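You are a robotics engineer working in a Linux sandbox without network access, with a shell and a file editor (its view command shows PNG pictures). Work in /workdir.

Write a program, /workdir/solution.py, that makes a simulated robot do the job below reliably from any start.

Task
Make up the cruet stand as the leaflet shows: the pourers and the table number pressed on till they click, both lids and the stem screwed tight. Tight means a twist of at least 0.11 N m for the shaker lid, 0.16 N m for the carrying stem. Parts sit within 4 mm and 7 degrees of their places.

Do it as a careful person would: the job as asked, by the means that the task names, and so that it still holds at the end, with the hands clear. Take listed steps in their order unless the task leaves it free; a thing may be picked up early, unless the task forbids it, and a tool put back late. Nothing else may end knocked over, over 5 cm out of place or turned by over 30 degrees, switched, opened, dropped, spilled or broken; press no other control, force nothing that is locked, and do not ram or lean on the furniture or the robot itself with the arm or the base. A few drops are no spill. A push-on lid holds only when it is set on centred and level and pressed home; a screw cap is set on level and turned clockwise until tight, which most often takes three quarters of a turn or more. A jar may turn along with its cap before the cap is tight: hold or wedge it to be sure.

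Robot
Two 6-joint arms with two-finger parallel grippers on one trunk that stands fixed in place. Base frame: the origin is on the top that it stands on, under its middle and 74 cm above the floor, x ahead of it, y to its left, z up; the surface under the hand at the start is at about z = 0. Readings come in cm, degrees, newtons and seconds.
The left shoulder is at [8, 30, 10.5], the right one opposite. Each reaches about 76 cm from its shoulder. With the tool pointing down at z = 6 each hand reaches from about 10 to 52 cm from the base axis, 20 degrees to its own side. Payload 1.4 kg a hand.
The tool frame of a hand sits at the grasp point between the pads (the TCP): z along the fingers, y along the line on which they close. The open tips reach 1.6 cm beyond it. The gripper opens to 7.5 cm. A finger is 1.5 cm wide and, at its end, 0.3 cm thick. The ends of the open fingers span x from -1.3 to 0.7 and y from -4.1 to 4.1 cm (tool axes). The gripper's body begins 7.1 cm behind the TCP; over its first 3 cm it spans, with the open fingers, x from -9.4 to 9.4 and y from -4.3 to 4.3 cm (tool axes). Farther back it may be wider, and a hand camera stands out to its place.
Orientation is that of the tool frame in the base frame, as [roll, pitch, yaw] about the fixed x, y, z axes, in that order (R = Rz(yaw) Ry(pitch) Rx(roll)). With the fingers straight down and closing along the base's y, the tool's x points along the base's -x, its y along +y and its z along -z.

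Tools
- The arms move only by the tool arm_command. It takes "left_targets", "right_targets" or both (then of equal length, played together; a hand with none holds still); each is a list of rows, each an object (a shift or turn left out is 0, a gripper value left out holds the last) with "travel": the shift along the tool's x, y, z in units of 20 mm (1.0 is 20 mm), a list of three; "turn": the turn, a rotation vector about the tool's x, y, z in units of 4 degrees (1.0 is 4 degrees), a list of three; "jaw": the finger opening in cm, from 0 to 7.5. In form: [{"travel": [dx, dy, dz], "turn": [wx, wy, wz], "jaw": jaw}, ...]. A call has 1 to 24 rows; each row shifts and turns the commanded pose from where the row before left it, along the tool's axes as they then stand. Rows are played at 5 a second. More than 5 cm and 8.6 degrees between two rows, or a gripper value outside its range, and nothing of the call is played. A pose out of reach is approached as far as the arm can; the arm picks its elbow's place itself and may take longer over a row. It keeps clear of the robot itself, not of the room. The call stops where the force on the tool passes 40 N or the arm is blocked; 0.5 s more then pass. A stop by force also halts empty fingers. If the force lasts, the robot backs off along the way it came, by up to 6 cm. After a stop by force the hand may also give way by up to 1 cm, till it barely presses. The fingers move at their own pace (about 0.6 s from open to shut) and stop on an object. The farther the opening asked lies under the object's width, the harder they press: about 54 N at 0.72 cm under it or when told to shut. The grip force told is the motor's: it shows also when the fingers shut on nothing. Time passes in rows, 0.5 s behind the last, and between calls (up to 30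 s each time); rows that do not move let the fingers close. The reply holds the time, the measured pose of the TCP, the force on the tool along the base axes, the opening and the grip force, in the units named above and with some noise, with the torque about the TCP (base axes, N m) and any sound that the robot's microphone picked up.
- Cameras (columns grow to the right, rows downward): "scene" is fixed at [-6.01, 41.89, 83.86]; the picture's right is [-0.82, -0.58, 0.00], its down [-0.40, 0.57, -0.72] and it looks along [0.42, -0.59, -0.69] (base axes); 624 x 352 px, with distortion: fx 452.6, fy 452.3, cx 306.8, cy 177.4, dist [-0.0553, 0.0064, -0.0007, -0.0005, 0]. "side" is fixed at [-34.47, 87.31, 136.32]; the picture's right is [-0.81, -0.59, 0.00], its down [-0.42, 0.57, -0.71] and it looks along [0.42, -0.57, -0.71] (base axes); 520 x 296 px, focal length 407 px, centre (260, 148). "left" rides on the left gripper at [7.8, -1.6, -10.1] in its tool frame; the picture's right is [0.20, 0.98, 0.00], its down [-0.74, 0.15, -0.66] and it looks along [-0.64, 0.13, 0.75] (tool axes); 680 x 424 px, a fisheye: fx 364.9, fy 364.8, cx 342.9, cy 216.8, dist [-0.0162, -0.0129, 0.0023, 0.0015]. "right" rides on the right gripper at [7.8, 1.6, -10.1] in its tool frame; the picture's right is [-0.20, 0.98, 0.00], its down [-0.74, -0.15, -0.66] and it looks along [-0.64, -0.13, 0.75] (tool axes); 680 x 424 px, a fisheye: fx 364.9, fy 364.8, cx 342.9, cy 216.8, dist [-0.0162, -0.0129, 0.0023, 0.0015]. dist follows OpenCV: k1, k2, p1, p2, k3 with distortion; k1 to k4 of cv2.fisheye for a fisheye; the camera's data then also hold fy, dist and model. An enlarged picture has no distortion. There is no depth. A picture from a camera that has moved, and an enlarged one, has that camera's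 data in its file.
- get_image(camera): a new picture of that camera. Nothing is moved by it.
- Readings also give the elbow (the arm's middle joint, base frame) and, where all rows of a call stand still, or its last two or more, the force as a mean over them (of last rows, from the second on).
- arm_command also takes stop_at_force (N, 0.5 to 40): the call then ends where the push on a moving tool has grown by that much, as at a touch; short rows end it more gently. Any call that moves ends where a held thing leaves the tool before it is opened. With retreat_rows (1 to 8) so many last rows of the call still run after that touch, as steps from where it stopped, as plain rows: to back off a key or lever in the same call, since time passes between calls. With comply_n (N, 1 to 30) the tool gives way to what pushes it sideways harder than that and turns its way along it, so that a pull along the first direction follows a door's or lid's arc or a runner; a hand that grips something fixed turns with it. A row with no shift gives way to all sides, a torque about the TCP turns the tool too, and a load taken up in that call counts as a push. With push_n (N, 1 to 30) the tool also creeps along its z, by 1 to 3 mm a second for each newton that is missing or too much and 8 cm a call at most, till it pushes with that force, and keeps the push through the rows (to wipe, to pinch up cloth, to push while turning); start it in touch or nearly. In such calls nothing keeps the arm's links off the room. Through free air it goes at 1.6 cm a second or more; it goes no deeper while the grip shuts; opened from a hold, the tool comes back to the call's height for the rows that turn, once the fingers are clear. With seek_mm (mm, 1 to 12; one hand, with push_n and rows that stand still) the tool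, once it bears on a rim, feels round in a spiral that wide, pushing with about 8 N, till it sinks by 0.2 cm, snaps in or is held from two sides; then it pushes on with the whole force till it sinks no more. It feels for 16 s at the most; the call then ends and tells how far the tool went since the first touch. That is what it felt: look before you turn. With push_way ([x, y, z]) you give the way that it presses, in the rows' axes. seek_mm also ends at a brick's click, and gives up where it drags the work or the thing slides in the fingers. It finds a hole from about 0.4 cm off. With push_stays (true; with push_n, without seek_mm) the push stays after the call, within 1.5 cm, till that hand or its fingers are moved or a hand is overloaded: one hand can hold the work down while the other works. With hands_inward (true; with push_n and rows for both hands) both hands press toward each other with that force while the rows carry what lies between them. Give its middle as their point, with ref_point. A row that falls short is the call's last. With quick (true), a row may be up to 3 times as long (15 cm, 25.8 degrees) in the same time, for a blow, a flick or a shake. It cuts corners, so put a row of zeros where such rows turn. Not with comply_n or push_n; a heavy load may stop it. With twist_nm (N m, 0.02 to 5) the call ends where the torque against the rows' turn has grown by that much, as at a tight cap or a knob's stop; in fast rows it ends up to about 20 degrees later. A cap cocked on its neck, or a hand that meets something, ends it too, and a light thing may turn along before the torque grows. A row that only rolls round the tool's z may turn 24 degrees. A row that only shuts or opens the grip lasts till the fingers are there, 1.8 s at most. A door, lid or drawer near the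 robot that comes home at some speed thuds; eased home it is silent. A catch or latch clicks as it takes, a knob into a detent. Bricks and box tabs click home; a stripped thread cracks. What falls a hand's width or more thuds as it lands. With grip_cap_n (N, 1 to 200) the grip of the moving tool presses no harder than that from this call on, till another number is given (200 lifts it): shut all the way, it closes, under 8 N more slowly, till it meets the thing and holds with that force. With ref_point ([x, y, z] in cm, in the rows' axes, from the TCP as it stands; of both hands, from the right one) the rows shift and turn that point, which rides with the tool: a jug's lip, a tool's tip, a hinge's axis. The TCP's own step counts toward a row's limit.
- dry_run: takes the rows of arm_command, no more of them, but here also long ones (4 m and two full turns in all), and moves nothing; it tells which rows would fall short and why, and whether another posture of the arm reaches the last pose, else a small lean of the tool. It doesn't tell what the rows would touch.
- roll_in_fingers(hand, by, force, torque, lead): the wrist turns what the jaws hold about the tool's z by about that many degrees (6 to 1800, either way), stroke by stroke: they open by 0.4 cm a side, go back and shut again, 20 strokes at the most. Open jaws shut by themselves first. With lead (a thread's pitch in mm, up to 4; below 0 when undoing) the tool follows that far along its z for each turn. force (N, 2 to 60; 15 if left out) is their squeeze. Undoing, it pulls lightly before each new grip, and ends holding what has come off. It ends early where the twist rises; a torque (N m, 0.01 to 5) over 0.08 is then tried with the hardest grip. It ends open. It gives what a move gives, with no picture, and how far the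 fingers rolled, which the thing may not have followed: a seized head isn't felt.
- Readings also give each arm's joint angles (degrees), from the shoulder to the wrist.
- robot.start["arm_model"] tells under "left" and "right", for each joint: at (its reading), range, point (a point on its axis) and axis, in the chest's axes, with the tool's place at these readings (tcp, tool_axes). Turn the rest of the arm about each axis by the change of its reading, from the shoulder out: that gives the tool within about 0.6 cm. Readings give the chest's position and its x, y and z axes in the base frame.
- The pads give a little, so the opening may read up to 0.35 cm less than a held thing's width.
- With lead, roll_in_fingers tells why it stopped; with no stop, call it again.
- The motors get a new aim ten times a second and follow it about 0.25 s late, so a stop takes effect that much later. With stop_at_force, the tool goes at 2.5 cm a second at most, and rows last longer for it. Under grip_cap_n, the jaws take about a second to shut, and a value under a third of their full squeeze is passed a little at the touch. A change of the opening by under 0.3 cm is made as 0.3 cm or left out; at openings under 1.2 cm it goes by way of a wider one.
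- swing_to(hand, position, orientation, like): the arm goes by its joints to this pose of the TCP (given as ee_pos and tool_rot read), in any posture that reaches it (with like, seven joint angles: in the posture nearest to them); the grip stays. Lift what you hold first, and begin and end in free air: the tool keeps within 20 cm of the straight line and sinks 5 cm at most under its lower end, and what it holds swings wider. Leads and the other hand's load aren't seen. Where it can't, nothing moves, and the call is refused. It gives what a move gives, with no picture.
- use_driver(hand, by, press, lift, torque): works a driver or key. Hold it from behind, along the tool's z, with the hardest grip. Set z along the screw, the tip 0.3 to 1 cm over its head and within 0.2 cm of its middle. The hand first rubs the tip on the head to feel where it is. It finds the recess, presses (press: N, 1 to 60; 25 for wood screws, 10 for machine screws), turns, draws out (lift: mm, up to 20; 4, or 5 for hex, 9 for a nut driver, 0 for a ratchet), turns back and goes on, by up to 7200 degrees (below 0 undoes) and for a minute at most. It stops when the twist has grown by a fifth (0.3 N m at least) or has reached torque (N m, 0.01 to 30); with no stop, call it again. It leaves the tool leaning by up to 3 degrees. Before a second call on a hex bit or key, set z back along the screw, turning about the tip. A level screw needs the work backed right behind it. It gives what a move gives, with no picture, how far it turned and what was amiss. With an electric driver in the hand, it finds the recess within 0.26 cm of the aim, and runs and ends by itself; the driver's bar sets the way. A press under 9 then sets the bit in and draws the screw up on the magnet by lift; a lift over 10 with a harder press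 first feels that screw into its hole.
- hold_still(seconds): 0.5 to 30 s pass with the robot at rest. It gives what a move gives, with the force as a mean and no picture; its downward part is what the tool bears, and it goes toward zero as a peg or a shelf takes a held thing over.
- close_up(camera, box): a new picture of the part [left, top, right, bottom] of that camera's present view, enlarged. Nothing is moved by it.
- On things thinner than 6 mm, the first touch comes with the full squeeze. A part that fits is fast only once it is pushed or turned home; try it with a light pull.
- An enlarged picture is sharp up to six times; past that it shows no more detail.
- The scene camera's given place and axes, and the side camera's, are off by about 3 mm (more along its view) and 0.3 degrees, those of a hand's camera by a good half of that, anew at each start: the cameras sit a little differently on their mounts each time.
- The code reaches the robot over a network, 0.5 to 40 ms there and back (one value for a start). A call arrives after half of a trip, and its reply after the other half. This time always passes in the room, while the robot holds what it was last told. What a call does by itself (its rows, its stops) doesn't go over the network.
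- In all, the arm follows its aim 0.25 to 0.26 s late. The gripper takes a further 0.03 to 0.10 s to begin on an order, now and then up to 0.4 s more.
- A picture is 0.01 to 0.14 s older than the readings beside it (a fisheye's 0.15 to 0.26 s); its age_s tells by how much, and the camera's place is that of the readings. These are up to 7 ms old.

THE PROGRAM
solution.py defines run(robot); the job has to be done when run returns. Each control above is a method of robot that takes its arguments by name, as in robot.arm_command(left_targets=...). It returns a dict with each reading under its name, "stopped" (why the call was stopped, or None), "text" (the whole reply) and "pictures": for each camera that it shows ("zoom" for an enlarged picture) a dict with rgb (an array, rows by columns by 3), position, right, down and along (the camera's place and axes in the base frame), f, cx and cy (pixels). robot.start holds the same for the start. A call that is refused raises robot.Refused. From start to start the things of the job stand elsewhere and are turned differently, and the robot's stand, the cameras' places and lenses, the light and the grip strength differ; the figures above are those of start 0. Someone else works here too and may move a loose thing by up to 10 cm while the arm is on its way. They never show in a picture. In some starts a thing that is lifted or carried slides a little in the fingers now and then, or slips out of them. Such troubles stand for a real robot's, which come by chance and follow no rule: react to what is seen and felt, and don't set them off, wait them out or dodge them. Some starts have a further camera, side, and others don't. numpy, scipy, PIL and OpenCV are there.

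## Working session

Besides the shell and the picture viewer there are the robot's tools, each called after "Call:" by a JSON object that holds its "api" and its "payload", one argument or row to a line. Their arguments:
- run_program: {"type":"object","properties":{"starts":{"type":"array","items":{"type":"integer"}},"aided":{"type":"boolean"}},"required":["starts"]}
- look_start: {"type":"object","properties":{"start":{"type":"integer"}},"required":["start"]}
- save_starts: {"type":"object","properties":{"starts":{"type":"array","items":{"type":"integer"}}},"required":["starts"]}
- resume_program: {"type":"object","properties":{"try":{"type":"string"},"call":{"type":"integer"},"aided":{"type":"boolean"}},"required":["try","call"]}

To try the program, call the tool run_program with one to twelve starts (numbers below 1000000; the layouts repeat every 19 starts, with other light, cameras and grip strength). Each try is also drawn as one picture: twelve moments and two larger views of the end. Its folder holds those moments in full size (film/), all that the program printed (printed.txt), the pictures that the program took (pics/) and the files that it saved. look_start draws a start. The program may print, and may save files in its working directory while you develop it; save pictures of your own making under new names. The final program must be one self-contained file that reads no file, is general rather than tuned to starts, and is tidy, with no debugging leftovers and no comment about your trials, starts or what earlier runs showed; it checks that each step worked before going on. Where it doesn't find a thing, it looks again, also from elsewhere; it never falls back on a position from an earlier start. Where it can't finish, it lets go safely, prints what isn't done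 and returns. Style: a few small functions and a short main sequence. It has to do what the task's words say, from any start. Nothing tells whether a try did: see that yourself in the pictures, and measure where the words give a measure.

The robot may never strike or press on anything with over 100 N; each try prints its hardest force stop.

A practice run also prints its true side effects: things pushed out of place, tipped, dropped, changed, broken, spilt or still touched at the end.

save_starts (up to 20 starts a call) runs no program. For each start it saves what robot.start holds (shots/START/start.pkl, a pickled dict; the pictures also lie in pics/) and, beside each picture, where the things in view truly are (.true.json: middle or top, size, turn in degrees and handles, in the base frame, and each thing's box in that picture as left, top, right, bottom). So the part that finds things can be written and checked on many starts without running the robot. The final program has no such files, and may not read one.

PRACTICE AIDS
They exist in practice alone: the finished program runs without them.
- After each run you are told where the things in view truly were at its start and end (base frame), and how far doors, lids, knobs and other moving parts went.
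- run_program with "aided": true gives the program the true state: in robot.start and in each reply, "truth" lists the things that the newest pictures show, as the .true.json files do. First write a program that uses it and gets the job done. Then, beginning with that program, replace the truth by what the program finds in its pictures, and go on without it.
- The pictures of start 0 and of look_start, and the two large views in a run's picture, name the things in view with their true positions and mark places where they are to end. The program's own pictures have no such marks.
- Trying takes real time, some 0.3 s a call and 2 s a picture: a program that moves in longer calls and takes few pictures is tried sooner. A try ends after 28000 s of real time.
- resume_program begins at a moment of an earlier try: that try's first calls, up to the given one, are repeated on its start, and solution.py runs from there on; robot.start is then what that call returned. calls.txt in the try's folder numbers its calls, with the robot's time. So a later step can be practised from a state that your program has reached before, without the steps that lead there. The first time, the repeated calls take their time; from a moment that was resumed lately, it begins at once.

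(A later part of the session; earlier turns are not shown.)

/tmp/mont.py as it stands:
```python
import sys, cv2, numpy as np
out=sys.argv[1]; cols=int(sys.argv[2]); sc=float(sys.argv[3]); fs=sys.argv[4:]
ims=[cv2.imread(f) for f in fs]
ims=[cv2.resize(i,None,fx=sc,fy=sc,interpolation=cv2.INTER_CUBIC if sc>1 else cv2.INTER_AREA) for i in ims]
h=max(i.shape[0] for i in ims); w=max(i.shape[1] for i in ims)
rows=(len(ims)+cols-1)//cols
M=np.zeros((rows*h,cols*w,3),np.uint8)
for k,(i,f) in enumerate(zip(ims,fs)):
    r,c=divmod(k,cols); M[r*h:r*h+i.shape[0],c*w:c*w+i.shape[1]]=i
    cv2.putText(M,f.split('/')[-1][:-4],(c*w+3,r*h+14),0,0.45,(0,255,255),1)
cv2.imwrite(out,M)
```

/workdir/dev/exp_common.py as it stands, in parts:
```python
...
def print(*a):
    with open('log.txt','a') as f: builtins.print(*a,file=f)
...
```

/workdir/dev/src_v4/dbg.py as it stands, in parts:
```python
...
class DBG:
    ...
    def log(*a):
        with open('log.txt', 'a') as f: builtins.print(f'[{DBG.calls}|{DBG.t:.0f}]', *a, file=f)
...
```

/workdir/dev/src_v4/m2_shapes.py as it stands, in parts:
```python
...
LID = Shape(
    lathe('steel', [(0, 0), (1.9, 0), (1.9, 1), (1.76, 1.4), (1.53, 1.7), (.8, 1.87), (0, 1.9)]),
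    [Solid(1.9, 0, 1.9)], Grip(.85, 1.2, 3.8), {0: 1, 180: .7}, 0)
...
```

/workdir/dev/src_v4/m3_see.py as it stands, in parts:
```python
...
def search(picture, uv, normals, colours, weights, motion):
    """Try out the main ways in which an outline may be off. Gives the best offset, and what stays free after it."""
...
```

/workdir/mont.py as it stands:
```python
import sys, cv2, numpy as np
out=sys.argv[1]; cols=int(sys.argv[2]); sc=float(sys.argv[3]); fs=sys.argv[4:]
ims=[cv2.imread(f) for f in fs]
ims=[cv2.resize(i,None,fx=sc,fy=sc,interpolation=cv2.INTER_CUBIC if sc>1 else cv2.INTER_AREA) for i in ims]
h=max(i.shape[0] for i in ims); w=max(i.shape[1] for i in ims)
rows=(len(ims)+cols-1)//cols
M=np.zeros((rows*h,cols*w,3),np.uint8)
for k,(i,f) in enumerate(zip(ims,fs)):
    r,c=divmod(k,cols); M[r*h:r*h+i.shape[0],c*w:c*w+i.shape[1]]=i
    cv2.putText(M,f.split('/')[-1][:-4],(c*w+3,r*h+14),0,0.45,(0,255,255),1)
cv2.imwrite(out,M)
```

```bash
cd /workdir; cp -r src dev/src_v4
for s in 57 60 61 64 67 71; do echo == $s; grep -E 'PLAN|TROUBLE' runs/019_start$s/log.txt | sed -E 's/\[([0-9]+)\|[0-9]+\]/\1/; s/ \[0\. 0\. 1\.\].*//; s/(first|second|table|toothpick) //g; s/ (cruet|shaker)//g; s/PLAN //' | tr -s ' ' | tr '\n' ';'; echo; done
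```

```text
== 57
34 pourer 19.1 left 90 0 [-1. 0. 0.] [ 22.77 -14. 1.25];67 number 20.6 right 110 0 [ 0. 0.97 -0.26] [ 20. -32.29 1.55];92 stem 4.4 right 40 120 stand;138 TROUBLE the stem did not go into its place;265 oil 2.2 left 45 0 stand;311 vinegar 4.9 right 50 0 stand;381 pourer 2.7 right 25 0 oil;444 pourer 7.0 right 55 0 vinegar;486 salt 2.5 right 40 0 stand;528 pepper 2.8 right 40 0 stand;568 TROUBLE the pepper did not go into its place;603 TROUBLE the pepper did not go into its place;647 lid 14.6 right -10 60 salt;796 lid 23.0 right 30 45 pepper;1001 holder 5.4 right 50 0 stand;1085 number 11.3 right 75 0 stem;1129 TROUBLE the number did not go into its place;
== 60
24 pourer 22.6 right 130 0 [0.87 0.5 0. ] [17.6 8.61 1.25];69 stem 4.5 right 40 120 stand;225 oil 2.0 left 40 0 stand;263 vinegar 5.1 right 45 0 stand;329 pourer 8.3 left 70 0 oil;377 pourer 4.9 left 40 0 vinegar;423 salt 2.5 right 45 0 stand;469 pepper 2.5 right 40 0 stand;511 lid 18.8 right 35 60 salt;649 lid 14.9 right -5 60 pepper;816 holder 5.1 left 45 0 stand;889 number 20.2 right -95 0 [-0.48 -0.84 -0.26] [21.14 11.98 1.55];926 number 9.9 left 80 0 stem;
== 61
24 number 21.3 right 125 0 [-0.48 0.84 -0.26] [ 21.14 -19.98 1.55];48 stem 4.3 right 40 135 stand;185 oil 3.3 left 50 0 stand;228 vinegar 4.1 right 50 0 stand;313 pourer 2.4 right 25 0 oil;366 pourer 2.6 right 25 0 vinegar;411 salt 2.5 right 40 0 stand;453 pepper 2.7 right 40 0 stand;491 lid 14.4 right -10 60 salt;630 lid 21.3 right -10 30 pepper;654 TROUBLE the lid is not where it was;666 lid 15.9 right 35 75 pepper;817 holder 5.9 right 40 0 stand;826 TROUBLE the holder is not where it was;838 holder 6.3 right 45 0 stand;919 number 11.7 right 75 0 stem;
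== 64
24 pourer 13.0 right 115 0 [0. 1. 0.] [ 20. -16.77 1.25];55 number 19.4 right 110 0 [-0.84 0.48 -0.26] [21.98 -7.14 1.55];80 stem 4.5 right 45 120 stand;122 TROUBLE the stem did not go into its place;260 oil 2.1 left 40 0 stand;311 vinegar 4.5 right 50 0 stand;373 pourer 7.6 right 75 0 oil;416 pourer 5.1 left 35 0 vinegar;464 salt 2.5 right 45 0 stand;517 pepper 2.5 right -20 0 stand;564 lid 26.3 right 15 30 salt;793 lid 15.7 right -5 60 pepper;927 holder 5.3 right 50 0 stand;992 number 9.5 right 75 0 stem;
== 67
24 pourer 19.3 right 120 0 [-0.5 0.87 0. ] [ 21.39 -16.4 1.25];67 TROUBLE no way to take the number;82 TROUBLE no way to take the number;97 TROUBLE no way to take the number;112 TROUBLE no way to take the number;127 TROUBLE no way to take the number;142 TROUBLE no way to take the number;157 TROUBLE no way to take the number;172 TROUBLE no way to take the number;172 stem 4.3 right 35 120 stand;324 oil 2.2 left 45 0 stand;376 vinegar 3.4 right -25 0 stand;438 pourer 7.8 right 70 0 oil;482 pourer 2.6 right 25 0 vinegar;526 salt 7.4 right 45 0 stand;571 pepper 2.8 right 40 0 stand;612 pepper 2.9 right 45 0 stand;662 lid 17.4 right 0 45 salt;839 lid 30.0 right -5 15 pepper;1374 holder 5.4 right 45 0 stand;1443 TROUBLE no way to take the number;1458 TROUBLE no way to take the number;1473 TROUBLE no way to take the number;1488 TROUBLE no way to take the number;1503 TROUBLE no way to take the number;1518 TROUBLE no way to take the number;1533 TROUBLE no way to take the number;1548 TROUBLE no way to take the number;
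== 71
24 pourer 12.7 left 110 0 [-0.5 -0.87 0. ] [21.39 4.4 1.25];55 number 38.1 right -60 0 [-0.97 0. -0.26] [ 22.29 -10. 1.55];70 TROUBLE the right arm was stopped: out of reach;71 TROUBLE the right arm was stopped: out of reach;72 TROUBLE the right arm was stopped: out of reach;73 TROUBLE the right arm was stopped: out of reach;74 TROUBLE the right arm was stopped: out of reach;75 TROUBLE the right arm was stopped: out of reach;76 TROUBLE the right arm was stopped: out of reach;77 TROUBLE the right arm was stopped: out of reach;88 stem 4.4 right 40 120 stand;234 oil 1.8 left 40 0 stand;274 vinegar 3.3 right 35 0 stand;327 pourer 3.8 left 25 0 oil;390 pourer 8.0 right -50 0 vinegar;435 salt 2.7 right 45 0 stand;487 pepper 2.4 right -20 0 stand;503 TROUBLE the pepper is not where it was;516 pepper 2.4 right 40 0 stand;566 lid 15.4 right -5 75 salt;684 lid 15.2 right -5 45 pepper;719 TROUBLE the lid did not go into its place;739 TROUBLE the lid did not go into its place;767 TROUBLE the lid did not go into its place;791 TROUBLE the lid did not go into its place;929 holder 5.4 right 50 0 stand;984 number 24.0 right -85 0 [-0.84 0.48 -0.26] [ 21.98 -11.14 1.55];1021 number 9.5 right 75 0 stem;
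```

View /workdir/runs/019_start57/film.png

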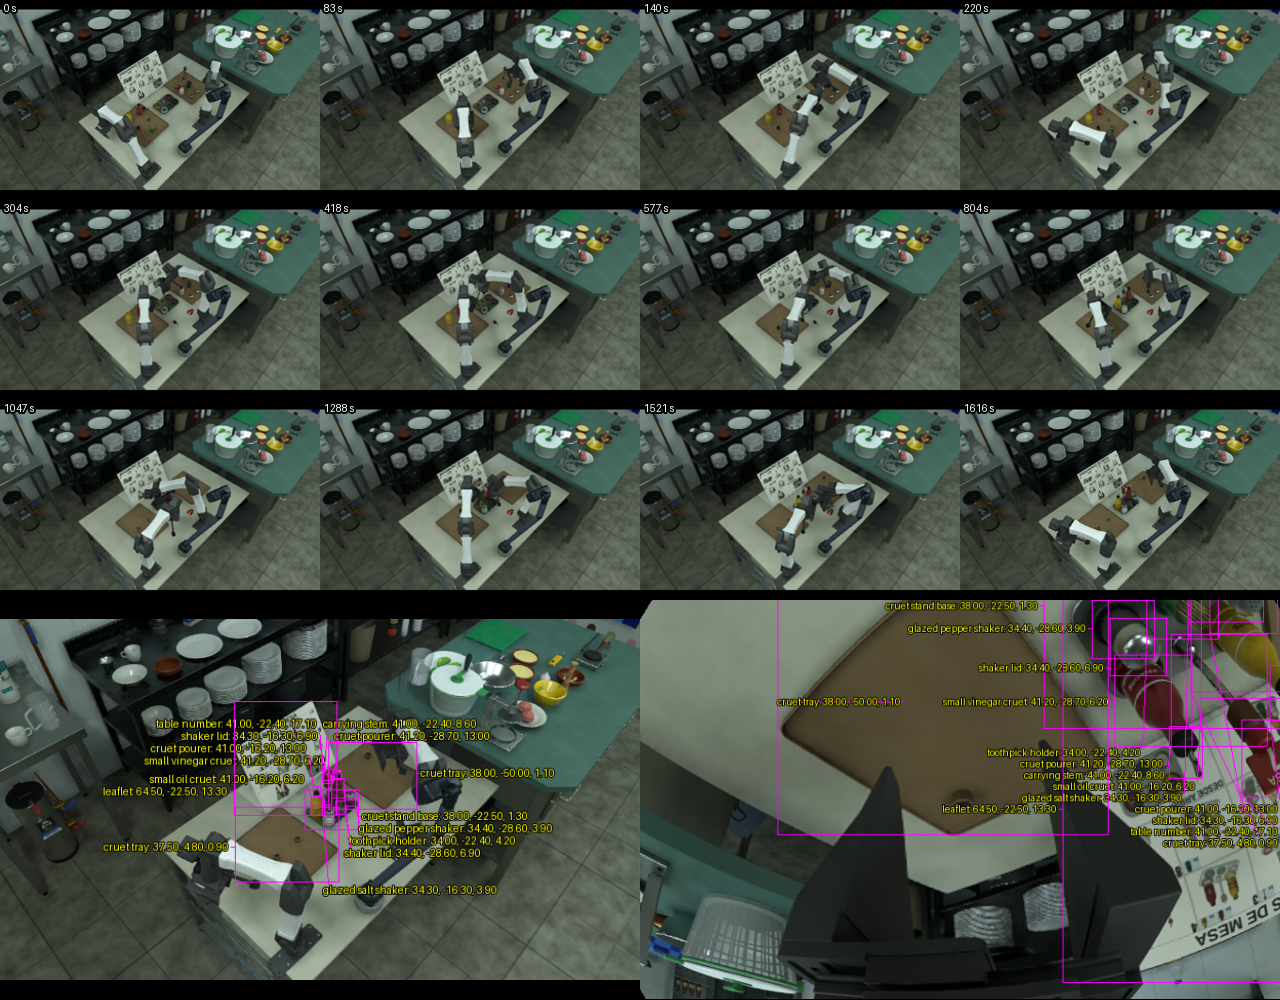

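```bash
cd /workdir; for s in 57 60 61 64 67 71; do echo == $s; grep -E 'wedged' runs/019_start$s/log.txt | python3 -c "
import sys,re
o=[]
for l in sys.stdin:
    t=eval(re.search(r'wedged (\[.*?\])',l)[1]); y=re.findall(r'\] (-?\d+) \d+ \|',l); z=re.findall(r', ([\d.]+)\] -?\d+ \d+ \|',l)
    o.append('%s:%.2f/%d'%(l[1:l.index('|')],sum(t[1:])/4,(int(y[0])-int(y[1]))%360))
print(' '.join(o[:22]))"; grep -E '## pushed' runs/019_start$s/log.txt | awk '{printf "%s:%s ",$1,$4}' | sed -E 's/\[([0-9]+)\|[0-9]+\]/\1/g'; echo; done; ls runs/019_start57/v*.jpg | tail -3; grep -n -E 'PLAN table|align table|gripped table|down table' runs/019_start57/log.txt | cut -c1-150;  tail -30 runs/019_start57/log.txt | grep look | cut -c1-40
```

```text
== 57
757:0.08/340 768:0.07/283 779:0.17/267 790:0.17/267 918:-0.03/309 929:0.01/269 940:0.06/245 951:0.12/244 962:0.14/244 973:0.12/244 984:0.15/244 995:0.15/244
428:8 429:12 430:16 431:20 478:8 479:12 480:16 1152:8 1153:12 1154:16 1155:20 
== 60
610:0.08/302 621:0.09/247 632:0.19/227 643:0.22/227 744:0.01/248 755:0.04/191 766:0.07/178 777:0.11/178 788:0.12/177 799:0.13/178 810:0.14/177
368:8 369:12 370:16 371:20 414:8 415:12 416:16 417:20 961:8 962:12 963:16 964:20 965:24 
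== 61
591:0.06/334 602:0.07/277 613:0.17/261 624:0.21/261 756:0.00/241 767:0.11/213 778:0.13/214 789:0.12/213 800:0.15/213 811:0.13/213
357:8 358:12 359:16 360:20 402:8 403:12 404:16 405:20 944:8 945:12 946:16 947:20 
== 64
732:0.01/265 743:0.07/242 754:0.06/215 765:0.10/191 776:0.21/184 787:0.20/185 888:0.06/240 899:0.09/183 910:0.19/169 921:0.15/168
409:8 410:12 411:16 456:8 457:12 458:16 1027:8 1028:12 1029:16 1030:20 
== 67
789:0.01/308 800:0.03/265 811:0.12/238 822:0.14/237 833:0.17/238 1126:0.02/298 1137:0.01/283 1148:-0.01/272 1159:-0.00/259 1170:0.03/247 1181:0.03/234 1192:0.02/222 1203:0.02/210 1214:0.04/204 1225:0.10/199 1236:0.10/194 1247:0.06/193 1258:0.07/191 1269:0.15/190 1280:0.12/190 1291:0.15/191 1302:0.08/191
475:8 476:12 518:8 519:12 520:16 
== 71
656:0.06/181 667:0.16/155 678:0.20/155 890:0.04/266 901:0.06/225 912:0.21/199 923:0.17/199
362:8 363:12 428:8 429:12 1050:8 1051:12 1052:16 1053:20 
runs/019_start57/v517_right.jpg
runs/019_start57/v518_left.jpg
runs/019_start57/v519_scene.jpg
64:[67|157] PLAN table number 20.6 right 110 0  [ 0.    0.97 -0.26] [ 20.   -32.29   1.55]
71:[76|175]   gripped table number 4.3 53.4 [ 0.68  0.25 -0.08] tilt 105/105
73:[85|200]   down table number 0.39 [1.57 0.08 0.41] tilt 105/105 [0.8, -0.3, 5.7]
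800:[1085|1520] PLAN table number 11.3 right 75 0 stem [0. 0. 1.] [ 0.   0.  13.1]
810:[1097|1539]   gripped table number 4.3 53.6 [0.88 0.11 0.08] tilt 105/105
824:[1113|1557]   align table number [0.92 0.88 0.08] tilt 0/1 | [ 0.93  0.91 -0.01] tilt 0/0 off [-0.07 -0.04  0.73] tilt 0.1 sd [0.26 0.44 0.94 0.05
828:[1117|1561]   align table number [ 0.91  0.92 -0.08] tilt 1/1 | [ 0.93  0.9  -0.01] tilt 0/0 off [ 0.01 -0.09  0.58] tilt 0.2 sd [0.22 0.37 0.89 0
832:[1121|1564]   align table number [ 0.96  0.91 -0.08] tilt 0/0 | [ 0.93  0.9  -0.01] tilt 0/0 off [-0.03  0.11  0.68] tilt 0.1 sd [0.2  0.33 0.85 0
836:[1125|1568]   align table number [ 0.94  0.84 -0.04] tilt 0/0 | [ 0.92  0.9  -0.01] tilt 0/0 off [-0.04 -0.06  0.83] tilt 0.2 sd [0.18 0.3  0.82 0
837:[1127|1572]   down table number 0.92 [ 0.89  0.85 -0.25] tilt 1/1 [-4.9, -0.4, 5.3]
851:[1141|1581]   align table number [ 0.87  1.   -0.01] tilt 0/0 | [ 0.92  0.91 -0.02] tilt 0/0 off [-0.09  0.31  1.06] tilt 0.1 sd [0.27 0.43 0.9  0
855:[1145|1584]   align table number [0.92 0.96 0.06] tilt 0/1 | [ 0.92  0.91 -0.02] tilt 0/0 off [ 0.04 -0.13  0.83] tilt 0.3 sd [0.22 0.35 0.83 0.05
859:[1149|1587]   align table number [ 0.96  0.83 -0.05] tilt 0/0 | [ 0.92  0.91 -0.02] tilt 0/0 off [-0.01 -0.07  0.72] tilt 0.2 sd [0.2  0.31 0.79 0
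860:[1151|1591]   down table number 0.12 [ 0.93  0.8  -0.05] tilt 0/0 [1.1, -0.2, 3.9]
[1145|1584] look 513 scene |u|=2.5 stand
[1147|1587] look 514 right |u|=2.1 first
[1148|1587] look 515 left |u|=3.7 first_
[1149|1587] look 516 scene |u|=2.6 stand
[1159|1604] look 517 right |u|=2.3 first
[1160|1604] look 518 left |u|=4.0 first_
[1161|1604] look 519 scene |u|=3.5 stand
```

```bash
cd /workdir; cat > tmp/lid.py <<'EOF'
import sys,re,numpy as np
for f in sys.argv[1:]:
    cur=None; out=[]
    for l in open(f+'/log.txt'):
        if 'PLAN' in l:
            cur=None
            if ' lid ' in l: w=l.split(); cur=dict(n=w[3],arm=w[6],lean=w[7],sweep=int(w[8]),r=[],m=[]); out.append(cur)
        elif cur and re.search('## (turned|wedged)',l):
            y=re.findall(r'\] (-?\d+) \d+ \|',l)
            if len(y)==2: cur['r'].append(int(y[0])-int(y[1]))
            if 'wedged' in l: cur['m'].append(round(np.mean(eval(re.search(r'wedged (\[.*?\])',l)[1])[1:]),2).item()); cur['F']=re.search(r'\] (\[.*?\])',l[l.index('wedged'):])[1]
    for c in out:
        if c['r']:
            r=np.unwrap(c['r'],period=360); print(f[-7:],c['n'],c['arm'],c['lean'],c['sweep'],'total',r[0]+c['sweep']-r[-1],(r[-7:]-r[-1]).astype(int),c['m'][-5:],c.get('F'))
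EOF
python3 tmp/lid.py runs/019_*; python3 mont.py tmp/a.png 3 0.8 runs/019_start57/v{513_scene,514_right,515_left,517_right,518_left,519_scene}.jpg; grep -E 'down|TROUBLE' runs/019_start{57,64,71}/log.txt | grep -B1 'did not go' | grep down | cut -c1-150
```

```text
runs/019_start57/log.txt:[136|258]   down stem 1.20 [ 0.58  0.44 -0.07] tilt 1/1 [-3.2, 0.2, -0.9]
runs/019_start57/log.txt:[566|835]   down pepper shaker 1.22 [ 0.67  0.56 -0.29] tilt 0/9 [-2.7, -0.2, 6.1]
runs/019_start57/log.txt:[601|863]   down pepper shaker 1.30 [ 0.57  0.69 -0.34] tilt 2/14 [-1.1, -0.4, 5.0]
runs/019_start57/log.txt:[1127|1572]   down table number 0.92 [ 0.89  0.85 -0.25] tilt 1/1 [-4.9, -0.4, 5.3]
runs/019_start64/log.txt:[120|232]   down stem 1.20 [ 1.15 -0.03 -0.06] tilt 1/0 [-4.4, -1.0, -1.0]
runs/019_start71/log.txt:[717|1062]   down second lid 1.05 [ 0.55  0.69 -0.18] tilt 1/4 [0.6, -0.3, 5.6]
runs/019_start71/log.txt:[737|1079]   down second lid 0.94 [ 0.56  0.73 -0.1 ] tilt 1/9 [-1.0, -0.6, 4.3]
runs/019_start71/log.txt:[765|1102]   down second lid 0.85 [0.55 0.69 0.02] tilt 2/5 [-0.9, -0.2, 3.9]
runs/019_start71/log.txt:[789|1121]   down second lid 0.73 [ 0.56  0.65 -0.  ] tilt 2/3 [-1.4, -0.5, 3.5]Traceback (most recent call last):
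  File "/workdir/tmp/lid.py", line 7, in <module>
    if ' lid ' in l: w=l.split(); cur=dict(n=w[3],arm=w[6],lean=w[7],sweep=int(w[8]),r=[],m=[]); out.append(cur)
                                                                           ~~~^^^^^^
ValueError: invalid literal for int() with base 10: 'salt'
```

View /workdir/tmp/a.png

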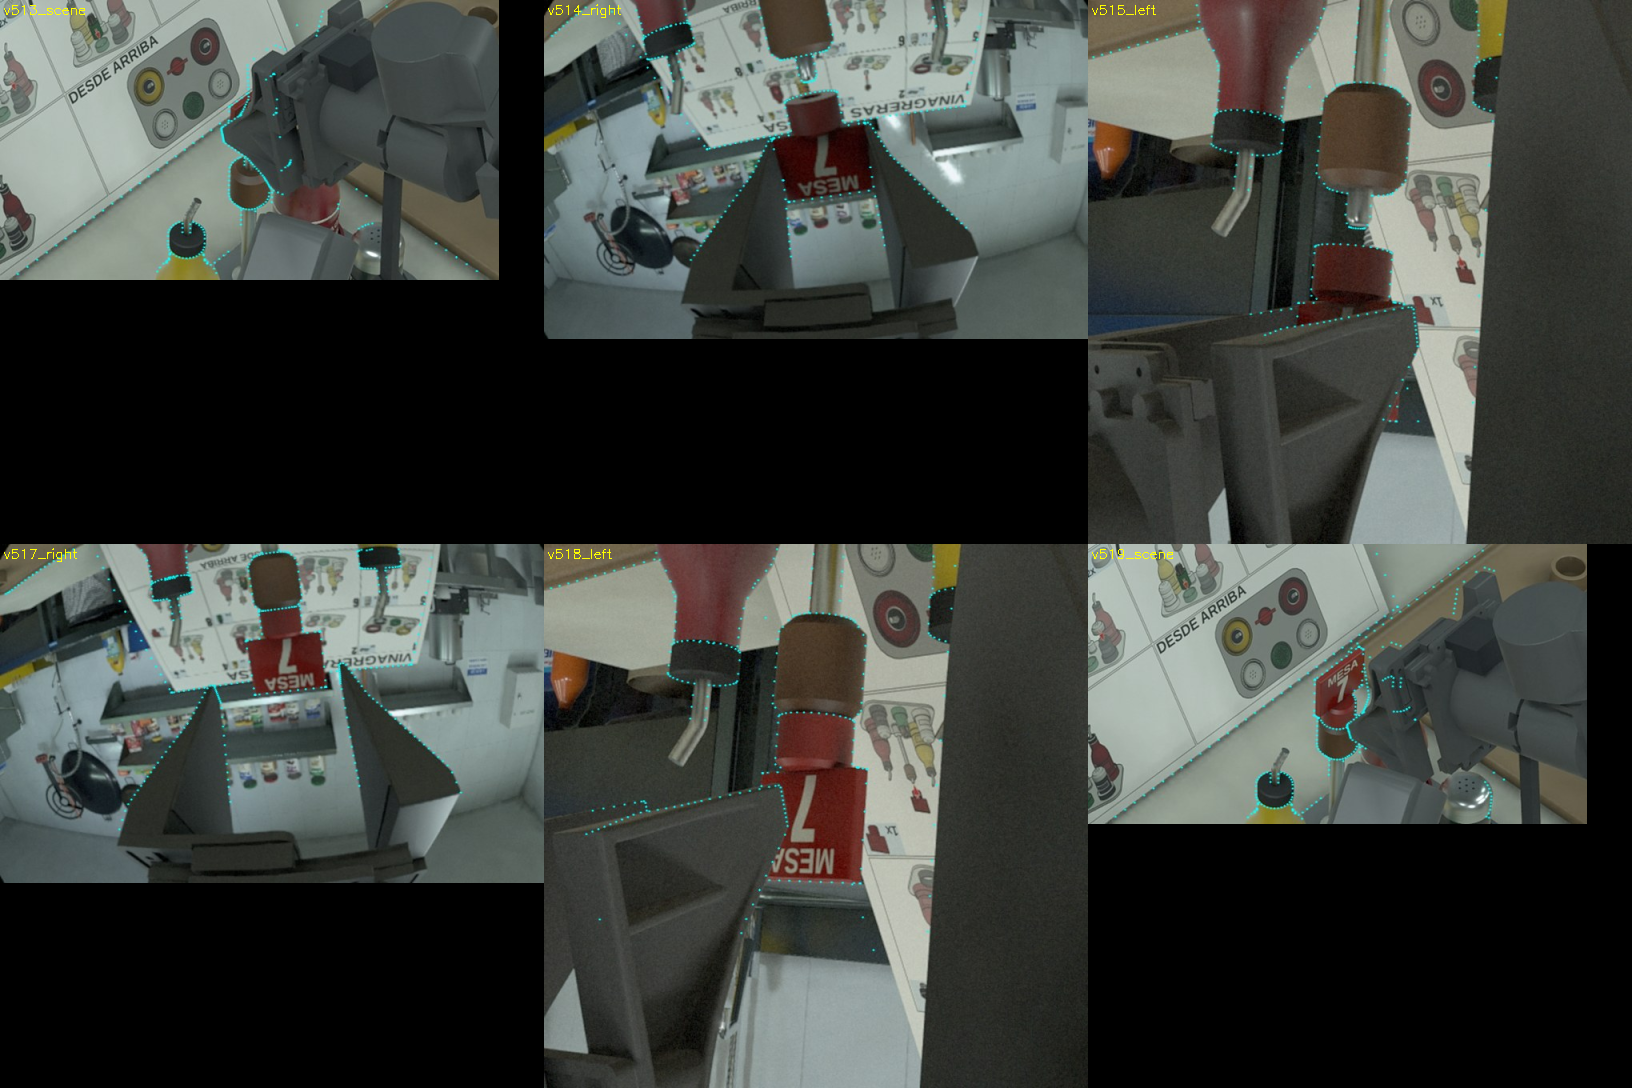

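```bash
cd /workdir; sed -i 's/n=w\[3\],arm=w\[6\],lean=w\[7\],sweep=int(w\[8\])/n=w[2],arm=w[5],lean=w[6],sweep=int(w[7])/' tmp/lid.py; python3 tmp/lid.py runs/019_*; f(){ awk -v a=$2 -v b=$3 -F'[[|]' '$2>=a && $2<=b' runs/019_start$1/log.txt | grep -v -E ' look |call' | cut -c1-190; }; f 57 535 646; echo; f 71 690 830
```

```text
start57 first right -10 60 total 542 [247 189 130  73  16   0   0] [0.08, 0.07, 0.17, 0.17] [-5.5, 6.1, 22.2]
start57 second right 30 45 total 542 [25  1  0  0  0  0  0] [0.12, 0.14, 0.12, 0.15, 0.15] [-4.7, -7.6, 25.2]
start60 first right 35 60 total 541 [249 191 133  75  20   0   0] [0.08, 0.09, 0.19, 0.22] [-5.2, 2.4, 21.9]
start60 second right -5 60 total 542 [71 14  1  1  0  1  0] [0.07, 0.11, 0.12, 0.13, 0.14] [-4.9, -7.7, 22.6]
start61 first right -10 60 total 541 [246 187 129  73  16   0   0] [0.06, 0.07, 0.17, 0.2] [-5.8, 6.6, 23.9]
start61 second right 35 75 total 542 [99 28  0  1  0  0  0] [0.11, 0.13, 0.12, 0.15, 0.13] [-5.2, -7.4, 22.7]
start64 first right 15 30 total 541 [107  80  57  30   6  -1   0] [0.07, 0.06, 0.1, 0.22, 0.2] [-5.8, 5.0, 23.6]
start64 second right -5 60 total 542 [246 188 130  72  15   1   0] [0.06, 0.09, 0.19, 0.15] [-3.6, -7.5, 23.1]
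start67 first right 0 45 total 541 [153 109  70  27   0  -1   0] [0.02, 0.02, 0.12, 0.15, 0.17] [-3.7, 6.7, 24.0]
start67 second right -5 15 total 543 [1 0 1 0 0 1 0] [0.06, 0.03, 0.08, 0.14, 0.13] [-3.6, -9.0, 22.4]
start71 first right -5 75 total 541 [319 246 172  99  26   0   0] [0.06, 0.16, 0.2] [-5.6, 4.6, 23.0]
start71 second right -5 45 total 543 [193 149 105  67  26   0   0] [0.04, 0.06, 0.22, 0.18] [-6.8, -6.8, 26.0]
[537|804]   hover pepper shaker [ 1.44  0.38 -0.08] tilt 1/0 miss [-0.01  0.6  -0.04  0.32 -0.21  0.12] sd [0.3  0.22 0.2  0.04 0.06 0.04]
[539|807]   hover pepper shaker [ 1.44  0.38 -0.09] tilt 1/0 miss [-0.12  0.09 -0.15  0.03  0.11 -0.09] sd [0.3  0.22 0.21 0.04 0.06 0.04]
[541|810]   gripped pepper shaker 3.68 53.2 [ 1.54  0.48 -0.09] tilt 1/0
[549|819]   confirm stand 0.46 [ 0.76  0.62 -0.05] tilt 0/0
[553|822]   confirm pepper shaker 0.37 [ 0.97  0.5  -0.07] tilt 1/2
[556|822]   confirm pepper shaker 0.37 [ 0.62  0.56 -0.1 ] tilt 6/2
[560|827]   align pepper shaker [ 0.7   0.59 -0.13] tilt 1/8 | [ 0.73  0.62 -0.06] tilt 0/0 off [0.12 0.1  0.69] tilt 0.5 sd [0.54 0.4  5.59 0.03 0.04 0.03]
[564|830]   align pepper shaker [ 0.76  0.64 -0.18] tilt 1/8 | [ 0.73  0.62 -0.06] tilt 0/0 off [-0.01  0.03  0.64] tilt 0.1 sd [0.49 0.37 4.9  0.03 0.04 0.02]
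[566|835]   down pepper shaker 1.22 [ 0.67  0.56 -0.29] tilt 0/9 [-2.7, -0.2, 6.1]
[568|838] TROUBLE the pepper shaker did not go into its place
[573|839]   confirm stand 0.39 [ 0.78  0.61 -0.06] tilt 0/0
[576|839]   confirm stand 0.42 [ 0.76  0.61 -0.06] tilt 0/0
[580|843]   confirm pepper shaker 0.38 [ 0.72  0.57 -0.16] tilt 1/9
[583|843]   confirm pepper shaker 0.41 [ 0.57  0.58 -0.16] tilt 2/9
[587|848]   align pepper shaker [ 0.58  0.78 -0.11] tilt 1/10 | [ 0.73  0.62 -0.07] tilt 0/0 off [-0.01  0.42  1.02] tilt 1.0 sd [0.81 0.56 4.86 0.05 0.06 0.03]
[591|851]   align pepper shaker [ 0.63  0.61 -0.22] tilt 1/10 | [ 0.73  0.62 -0.07] tilt 0/0 off [-0.05 -0.1   0.61] tilt 0.3 sd [0.68 0.46 4.42 0.04 0.05 0.02]
[595|854]   align pepper shaker [ 0.65  0.59 -0.22] tilt 1/10 | [ 0.73  0.62 -0.08] tilt 0/0 off [-0.03 -0.11  0.61] tilt 0.2 sd [0.63 0.42 4.28 0.04 0.05 0.02]
[599|858]   align pepper shaker [ 0.62  0.63 -0.22] tilt 0/11 | [ 0.73  0.62 -0.08] tilt 0/0 off [0.06 0.14 0.72] tilt 0.1 sd [0.57 0.39 3.81 0.03 0.04 0.02]
[601|863]   down pepper shaker 1.30 [ 0.57  0.69 -0.34] tilt 2/14 [-1.1, -0.4, 5.0]
[603|866] TROUBLE the pepper shaker did not go into its place
[608|867]   confirm stand 0.40 [ 0.77  0.62 -0.08] tilt 0/0
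[611|867]   confirm stand 0.42 [ 0.76  0.61 -0.08] tilt 0/0
[615|871]   confirm pepper shaker 0.33 [ 0.42  0.67 -0.26] tilt 1/11
[618|871]   confirm pepper shaker 0.33 [ 0.23  0.7  -0.33] tilt 7/11
[625|875]   confirm pepper shaker 0.32 [ 0.33  0.69 -0.37] tilt 1/17
[628|875]   confirm pepper shaker 0.49 [ 0.89  0.54 -0.07] tilt 17/17
[628|875]   align pepper shaker [ 0.89  0.54 -0.07] tilt 17/17 | [ 0.74  0.63 -0.09] tilt 0/0 off [ 1.58 -0.24  1.53] tilt 17.2 sd [0.37 0.42 5.01 0.03 0.04 0.03]
[632|881]   align pepper shaker [ 0.89  0.57 -0.01] tilt 1/1 | [ 0.74  0.63 -0.09] tilt 0/0 off [ 0.23 -0.18  0.95] tilt 0.6 sd [0.28 0.27 3.95 0.03 0.03 0.02]
[636|884]   align pepper shaker [ 0.85  0.52 -0.01] tilt 0/0 | [ 0.73  0.63 -0.09] tilt 0/0 off [-0.02  0.    0.64] tilt 0.0 sd [0.24 0.22 3.4  0.02 0.03 0.02]
[638|889]   down pepper shaker -0.06 [ 0.86  0.5  -0.1 ] tilt 0/0 [-1.1, -0.6, 4.6]
[644|894]   ## done [0.1, -1.0, 0.4] [0.01, -0.02, 0.0] z 8.61 5.49 [34.4, -28.7, 3.9] -38 0 | [38.0, -22.5, 1.3] -90 0 | [ 0.79  0.79 -0.1 ] tilt 3/0

[693|1036]   hover second lid [ 0.96  0.39 -0.1 ] tilt 0/0 miss [ 0.29  0.53  0.48  0.16  0.01 -0.06] sd [0.55 0.52 0.15 0.03 0.04 0.06]
[695|1039]   gripped second lid 3.65 59.8 [ 1.06  0.39 -0.1 ] tilt 0/0
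[703|1048]   confirm pepper shaker 0.78 [ 0.69  0.46 -0.23] tilt 2/0
[707|1052]   confirm second lid 0.72 [ 0.66  0.71 -0.05] tilt 3/3
[711|1055]   align second lid [0.59 0.76 0.02] tilt 1/1 | [ 0.73  0.45 -0.23] tilt 2/0 off [0.23 0.23 0.76] tilt 0.5 sd [0.56 0.62 2.78 0.03 0.04 0.03]
[715|1058]   align second lid [ 0.57  0.69 -0.05] tilt 2/1 | [ 0.74  0.44 -0.23] tilt 1/0 off [-0.03 -0.05  0.78] tilt 0.2 sd [0.5  0.53 2.72 0.03 0.04 0.03]
[717|1062]   down second lid 1.05 [ 0.55  0.69 -0.18] tilt 1/4 [0.6, -0.3, 5.6]
[719|1066] TROUBLE the second lid did not go into its place
[723|1066]   confirm pepper shaker 0.73 [ 0.77  0.46 -0.23] tilt 1/0
[727|1068]   confirm second lid 0.68 [ 0.63  0.73 -0.04] tilt 4/4
[731|1071]   align second lid [0.59 0.72 0.01] tilt 1/1 | [ 0.79  0.46 -0.24] tilt 1/0 off [-0.2   0.25  0.85] tilt 0.5 sd [0.58 0.55 2.8  0.03 0.05 0.03]
[735|1075]   align second lid [ 0.55  0.71 -0.07] tilt 2/0 | [ 0.8   0.46 -0.24] tilt 1/0 off [ 0.02 -0.06  0.77] tilt 0.2 sd [0.52 0.48 2.67 0.03 0.04 0.03]
[737|1079]   down second lid 0.94 [ 0.56  0.73 -0.1 ] tilt 1/9 [-1.0, -0.6, 4.3]
[739|1082] TROUBLE the second lid did not go into its place
[743|1082]   confirm pepper shaker 0.45 [ 0.72  0.51 -0.23] tilt 1/0
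[747|1085]   confirm second lid 0.46 [0.69 0.72 0.14] tilt 2/10
[751|1088]   align second lid [0.61 0.7  0.17] tilt 1/8 | [ 0.78  0.48 -0.25] tilt 2/0 off [-0.13  0.27  1.12] tilt 1.4 sd [0.84 0.68 2.73 0.03 0.05 0.04]
[755|1091]   align second lid [0.6  0.67 0.11] tilt 2/7 | [ 0.79  0.48 -0.24] tilt 2/0 off [-0.05 -0.11  0.65] tilt 0.5 sd [0.81 0.65 2.7  0.03 0.05 0.04]
[759|1094]   align second lid [0.63 0.75 0.15] tilt 1/7 | [ 0.8   0.48 -0.23] tilt 2/0 off [0.08 0.03 0.69] tilt 0.6 sd [0.77 0.61 2.66 0.03 0.05 0.03]
[763|1097]   align second lid [0.56 0.66 0.16] tilt 1/7 | [ 0.8   0.49 -0.23] tilt 2/0 off [-0.03 -0.    0.59] tilt 0.3 sd [0.75 0.59 2.61 0.03 0.04 0.03]
[765|1102]   down second lid 0.85 [0.55 0.69 0.02] tilt 2/5 [-0.9, -0.2, 3.9]
[767|1105] TROUBLE the second lid did not go into its place
[771|1105]   confirm pepper shaker 0.43 [ 0.87  0.64 -1.83] tilt 2/5
[775|1108]   confirm second lid 0.59 [0.55 0.65 0.05] tilt 1/5
[779|1110]   align second lid [0.6  0.75 0.04] tilt 0/4 | [ 0.88  0.26 -1.73] tilt 2/4 off [0.01 0.25 1.07] tilt 1.2 sd [1.01 0.76 2.84 0.04 0.06 0.04]
[783|1114]   align second lid [0.55 0.76 0.06] tilt 2/3 | [ 0.77  0.67 -1.13] tilt 2/3 off [-0.05 -0.08  0.49] tilt 0.4 sd [0.97 0.74 2.82 0.04 0.05 0.04]
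[787|1117]   align second lid [0.56 0.73 0.01] tilt 2/3 | [ 0.77  0.58 -1.33] tilt 2/3 off [-0.02 -0.06  0.74] tilt 0.1 sd [0.93 0.72 2.8  0.03 0.05 0.04]
[789|1121]   down second lid 0.73 [ 0.56  0.65 -0.  ] tilt 2/3 [-1.4, -0.5, 3.5]
[791|1124] TROUBLE the second lid did not go into its place
[795|1124]   confirm pepper shaker 0.53 [ 0.8   0.79 -2.03] tilt 2/3
[799|1127]   confirm second lid 0.61 [0.54 0.74 0.02] tilt 1/3
[803|1130]   align second lid [ 0.58  0.75 -0.04] tilt 1/3 | [ 0.71  0.48 -1.73] tilt 2/3 off [0.05 0.05 1.1 ] tilt 0.6 sd [1.29 1.22 3.01 0.04 0.06 0.05]
[805|1135]   down second lid 0.68 [ 0.56  0.72 -0.05] tilt 1/3 [-0.5, 0.3, 3.7]
[807|1141]   ## turned None [-1.9, 0.3, 9.4] [-0.13, -0.04, 0.07] z 8.33 3.62 [29.4, -13.8, 7.2] -62 2 | [29.4, -13.7, 3.9] -39 2 | [0.75 0.76 0.08] tilt 1/2
[813|1149]   gripped second lid 3.62 60.1 [ 0.88  0.52 -0.19] tilt 1/0
[815|1155]   ## turned None [-0.8, -1.5, 10.0] [-0.01, -0.03, 0.04] z 8.10 3.62 [29.3, -13.7, 7.2] -106 0 | [29.3, -13.7, 3.9] -39 0 | [ 0.88  0.52 -0.19] tilt 1/0
[821|1162]   gripped second lid 3.65 60.1 [0.68 0.65 0.03] tilt 1/1
[823|1168]   ## turned None [-0.4, -0.6, 9.2] [-0.03, 0.1, 0.03] z 8.34 3.65 [29.2, -13.7, 7.2] -151 1 | [29.3, -13.7, 3.9] -40 1 | [0.78 0.65 0.03] tilt 1/1
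[829|1176]   gripped second lid 3.62 60.0 [0.61 0.68 0.02] tilt 1/0
```

```bash
cd /workdir
awk -F'[[|]' '$2>=543 && $2<=565' runs/019_start57/log.txt | grep ' look ' | sed -E 's/ (first|second)_[a-z]+:[^ ]+//g' | cut -c1-170
```

```text
[543|812] look 257 right |u|=4.4 leaflet:0.65/15 pepper_shaker:0.48/79 f:0.54/50 f:0.44/52
[546|819] look 258 left |u|=3.5 stand:0.39/185 leaflet:0.68/91 oil_cruet:0.55/45 vinegar_cruet:0.44/17 pepper_shaker:0.69/25 stem:0.42/35 salt_shaker:0.70/35 table_number
[547|819] look 259 right |u|=4.0 stand:0.46/101 leaflet:0.73/59 oil_cruet:0.50/33 vinegar_cruet:0.42/67 pepper_shaker:0.57/77 stem:0.67/126 salt_shaker:0.51/6 f:0.53/50 f
[548|819] look 260 left |u|=5.3 stand:0.41/175 oil_cruet:0.43/15 vinegar_cruet:0.36/24 pepper_shaker:0.29/38 stem:0.44/44 salt_shaker:0.58/63 f:0.10/4 f:0.25/13
[549|819] look 261 scene |u|=3.8 stand:0.38/334 leaflet:0.95/4 oil_cruet:0.01/14 vinegar_cruet:0.40/58 pepper_shaker:0.46/31 stem:0.61/104 salt_shaker:0.76/50 table_numbe
[551|822] look 262 right |u|=3.4 stand:0.46/230 leaflet:0.57/34 oil_cruet:0.54/60 vinegar_cruet:0.42/22 pepper_shaker:0.37/79 stem:0.59/73 salt_shaker:0.56/47 f:0.67/51 f
[552|822] look 263 left |u|=4.6 stand:0.45/150 vinegar_cruet:0.28/32 pepper_shaker:0.29/61 stem:0.41/46 salt_shaker:0.53/52 f:0.10/4 f:0.34/71
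[553|822] look 264 scene |u|=2.7 stand:0.35/272 leaflet:0.95/9 oil_cruet:0.01/10 vinegar_cruet:0.45/53 pepper_shaker:0.22/27 stem:0.59/102 salt_shaker:0.76/48 table_numbe
[554|822] look 265 right |u|=3.6 stand:0.46/219 leaflet:0.57/34 oil_cruet:0.55/60 vinegar_cruet:0.49/16 pepper_shaker:0.37/75 stem:0.58/73 salt_shaker:0.53/48 f:0.68/50 f
[555|822] look 266 left |u|=3.5 stand:0.44/150 oil_cruet:0.13/4 vinegar_cruet:0.28/32 pepper_shaker:0.02/64 stem:0.47/49 salt_shaker:0.54/52 f:0.07/6 f:0.36/71
[556|822] look 267 scene |u|=2.3 stand:0.35/270 leaflet:0.95/9 oil_cruet:0.01/10 vinegar_cruet:0.46/50 pepper_shaker:0.05/29 stem:0.60/100 salt_shaker:0.76/49 table_numbe
[558|827] look 268 right |u|=3.4 stand:0.40/242 leaflet:0.52/34 oil_cruet:0.50/58 vinegar_cruet:0.43/27 pepper_shaker:0.35/65 stem:0.59/53 salt_shaker:0.59/45 f:0.72/51 f
[559|827] look 269 left |u|=2.9 stand:0.38/145 oil_cruet:0.20/10 vinegar_cruet:0.28/27 pepper_shaker:0.10/50 stem:0.47/46 salt_shaker:0.53/55 f:0.04/6 f:0.36/75
[560|827] look 270 scene |u|=2.9 stand:0.35/287 leaflet:0.96/6 oil_cruet:0.01/12 vinegar_cruet:0.39/32 pepper_shaker:0.01/20 stem:0.62/102 salt_shaker:0.74/50 table_numbe
[562|830] look 271 right |u|=3.2 stand:0.42/247 leaflet:0.48/32 oil_cruet:0.52/58 vinegar_cruet:0.42/27 pepper_shaker:0.32/67 stem:0.59/54 salt_shaker:0.57/46 f:0.73/51 f
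[563|830] look 272 left |u|=2.5 stand:0.40/145 oil_cruet:0.33/10 vinegar_cruet:0.22/27 pepper_shaker:0.10/49 stem:0.48/46 salt_shaker:0.54/55 f:0.12/6 f:0.36/75
[564|830] look 273 scene |u|=2.9 stand:0.34/289 leaflet:0.95/6 oil_cruet:0.01/12 vinegar_cruet:0.40/33 pepper_shaker:0.01/18 stem:0.63/101 salt_shaker:0.74/50 table_numbe
```

```bash
cd /workdir; python3 mont.py tmp/a.png 3 0.8 runs/019_start57/v{262_right,263_left,264_scene,265_right,266_left,271_right}.jpg
```

```text
(no output)
```

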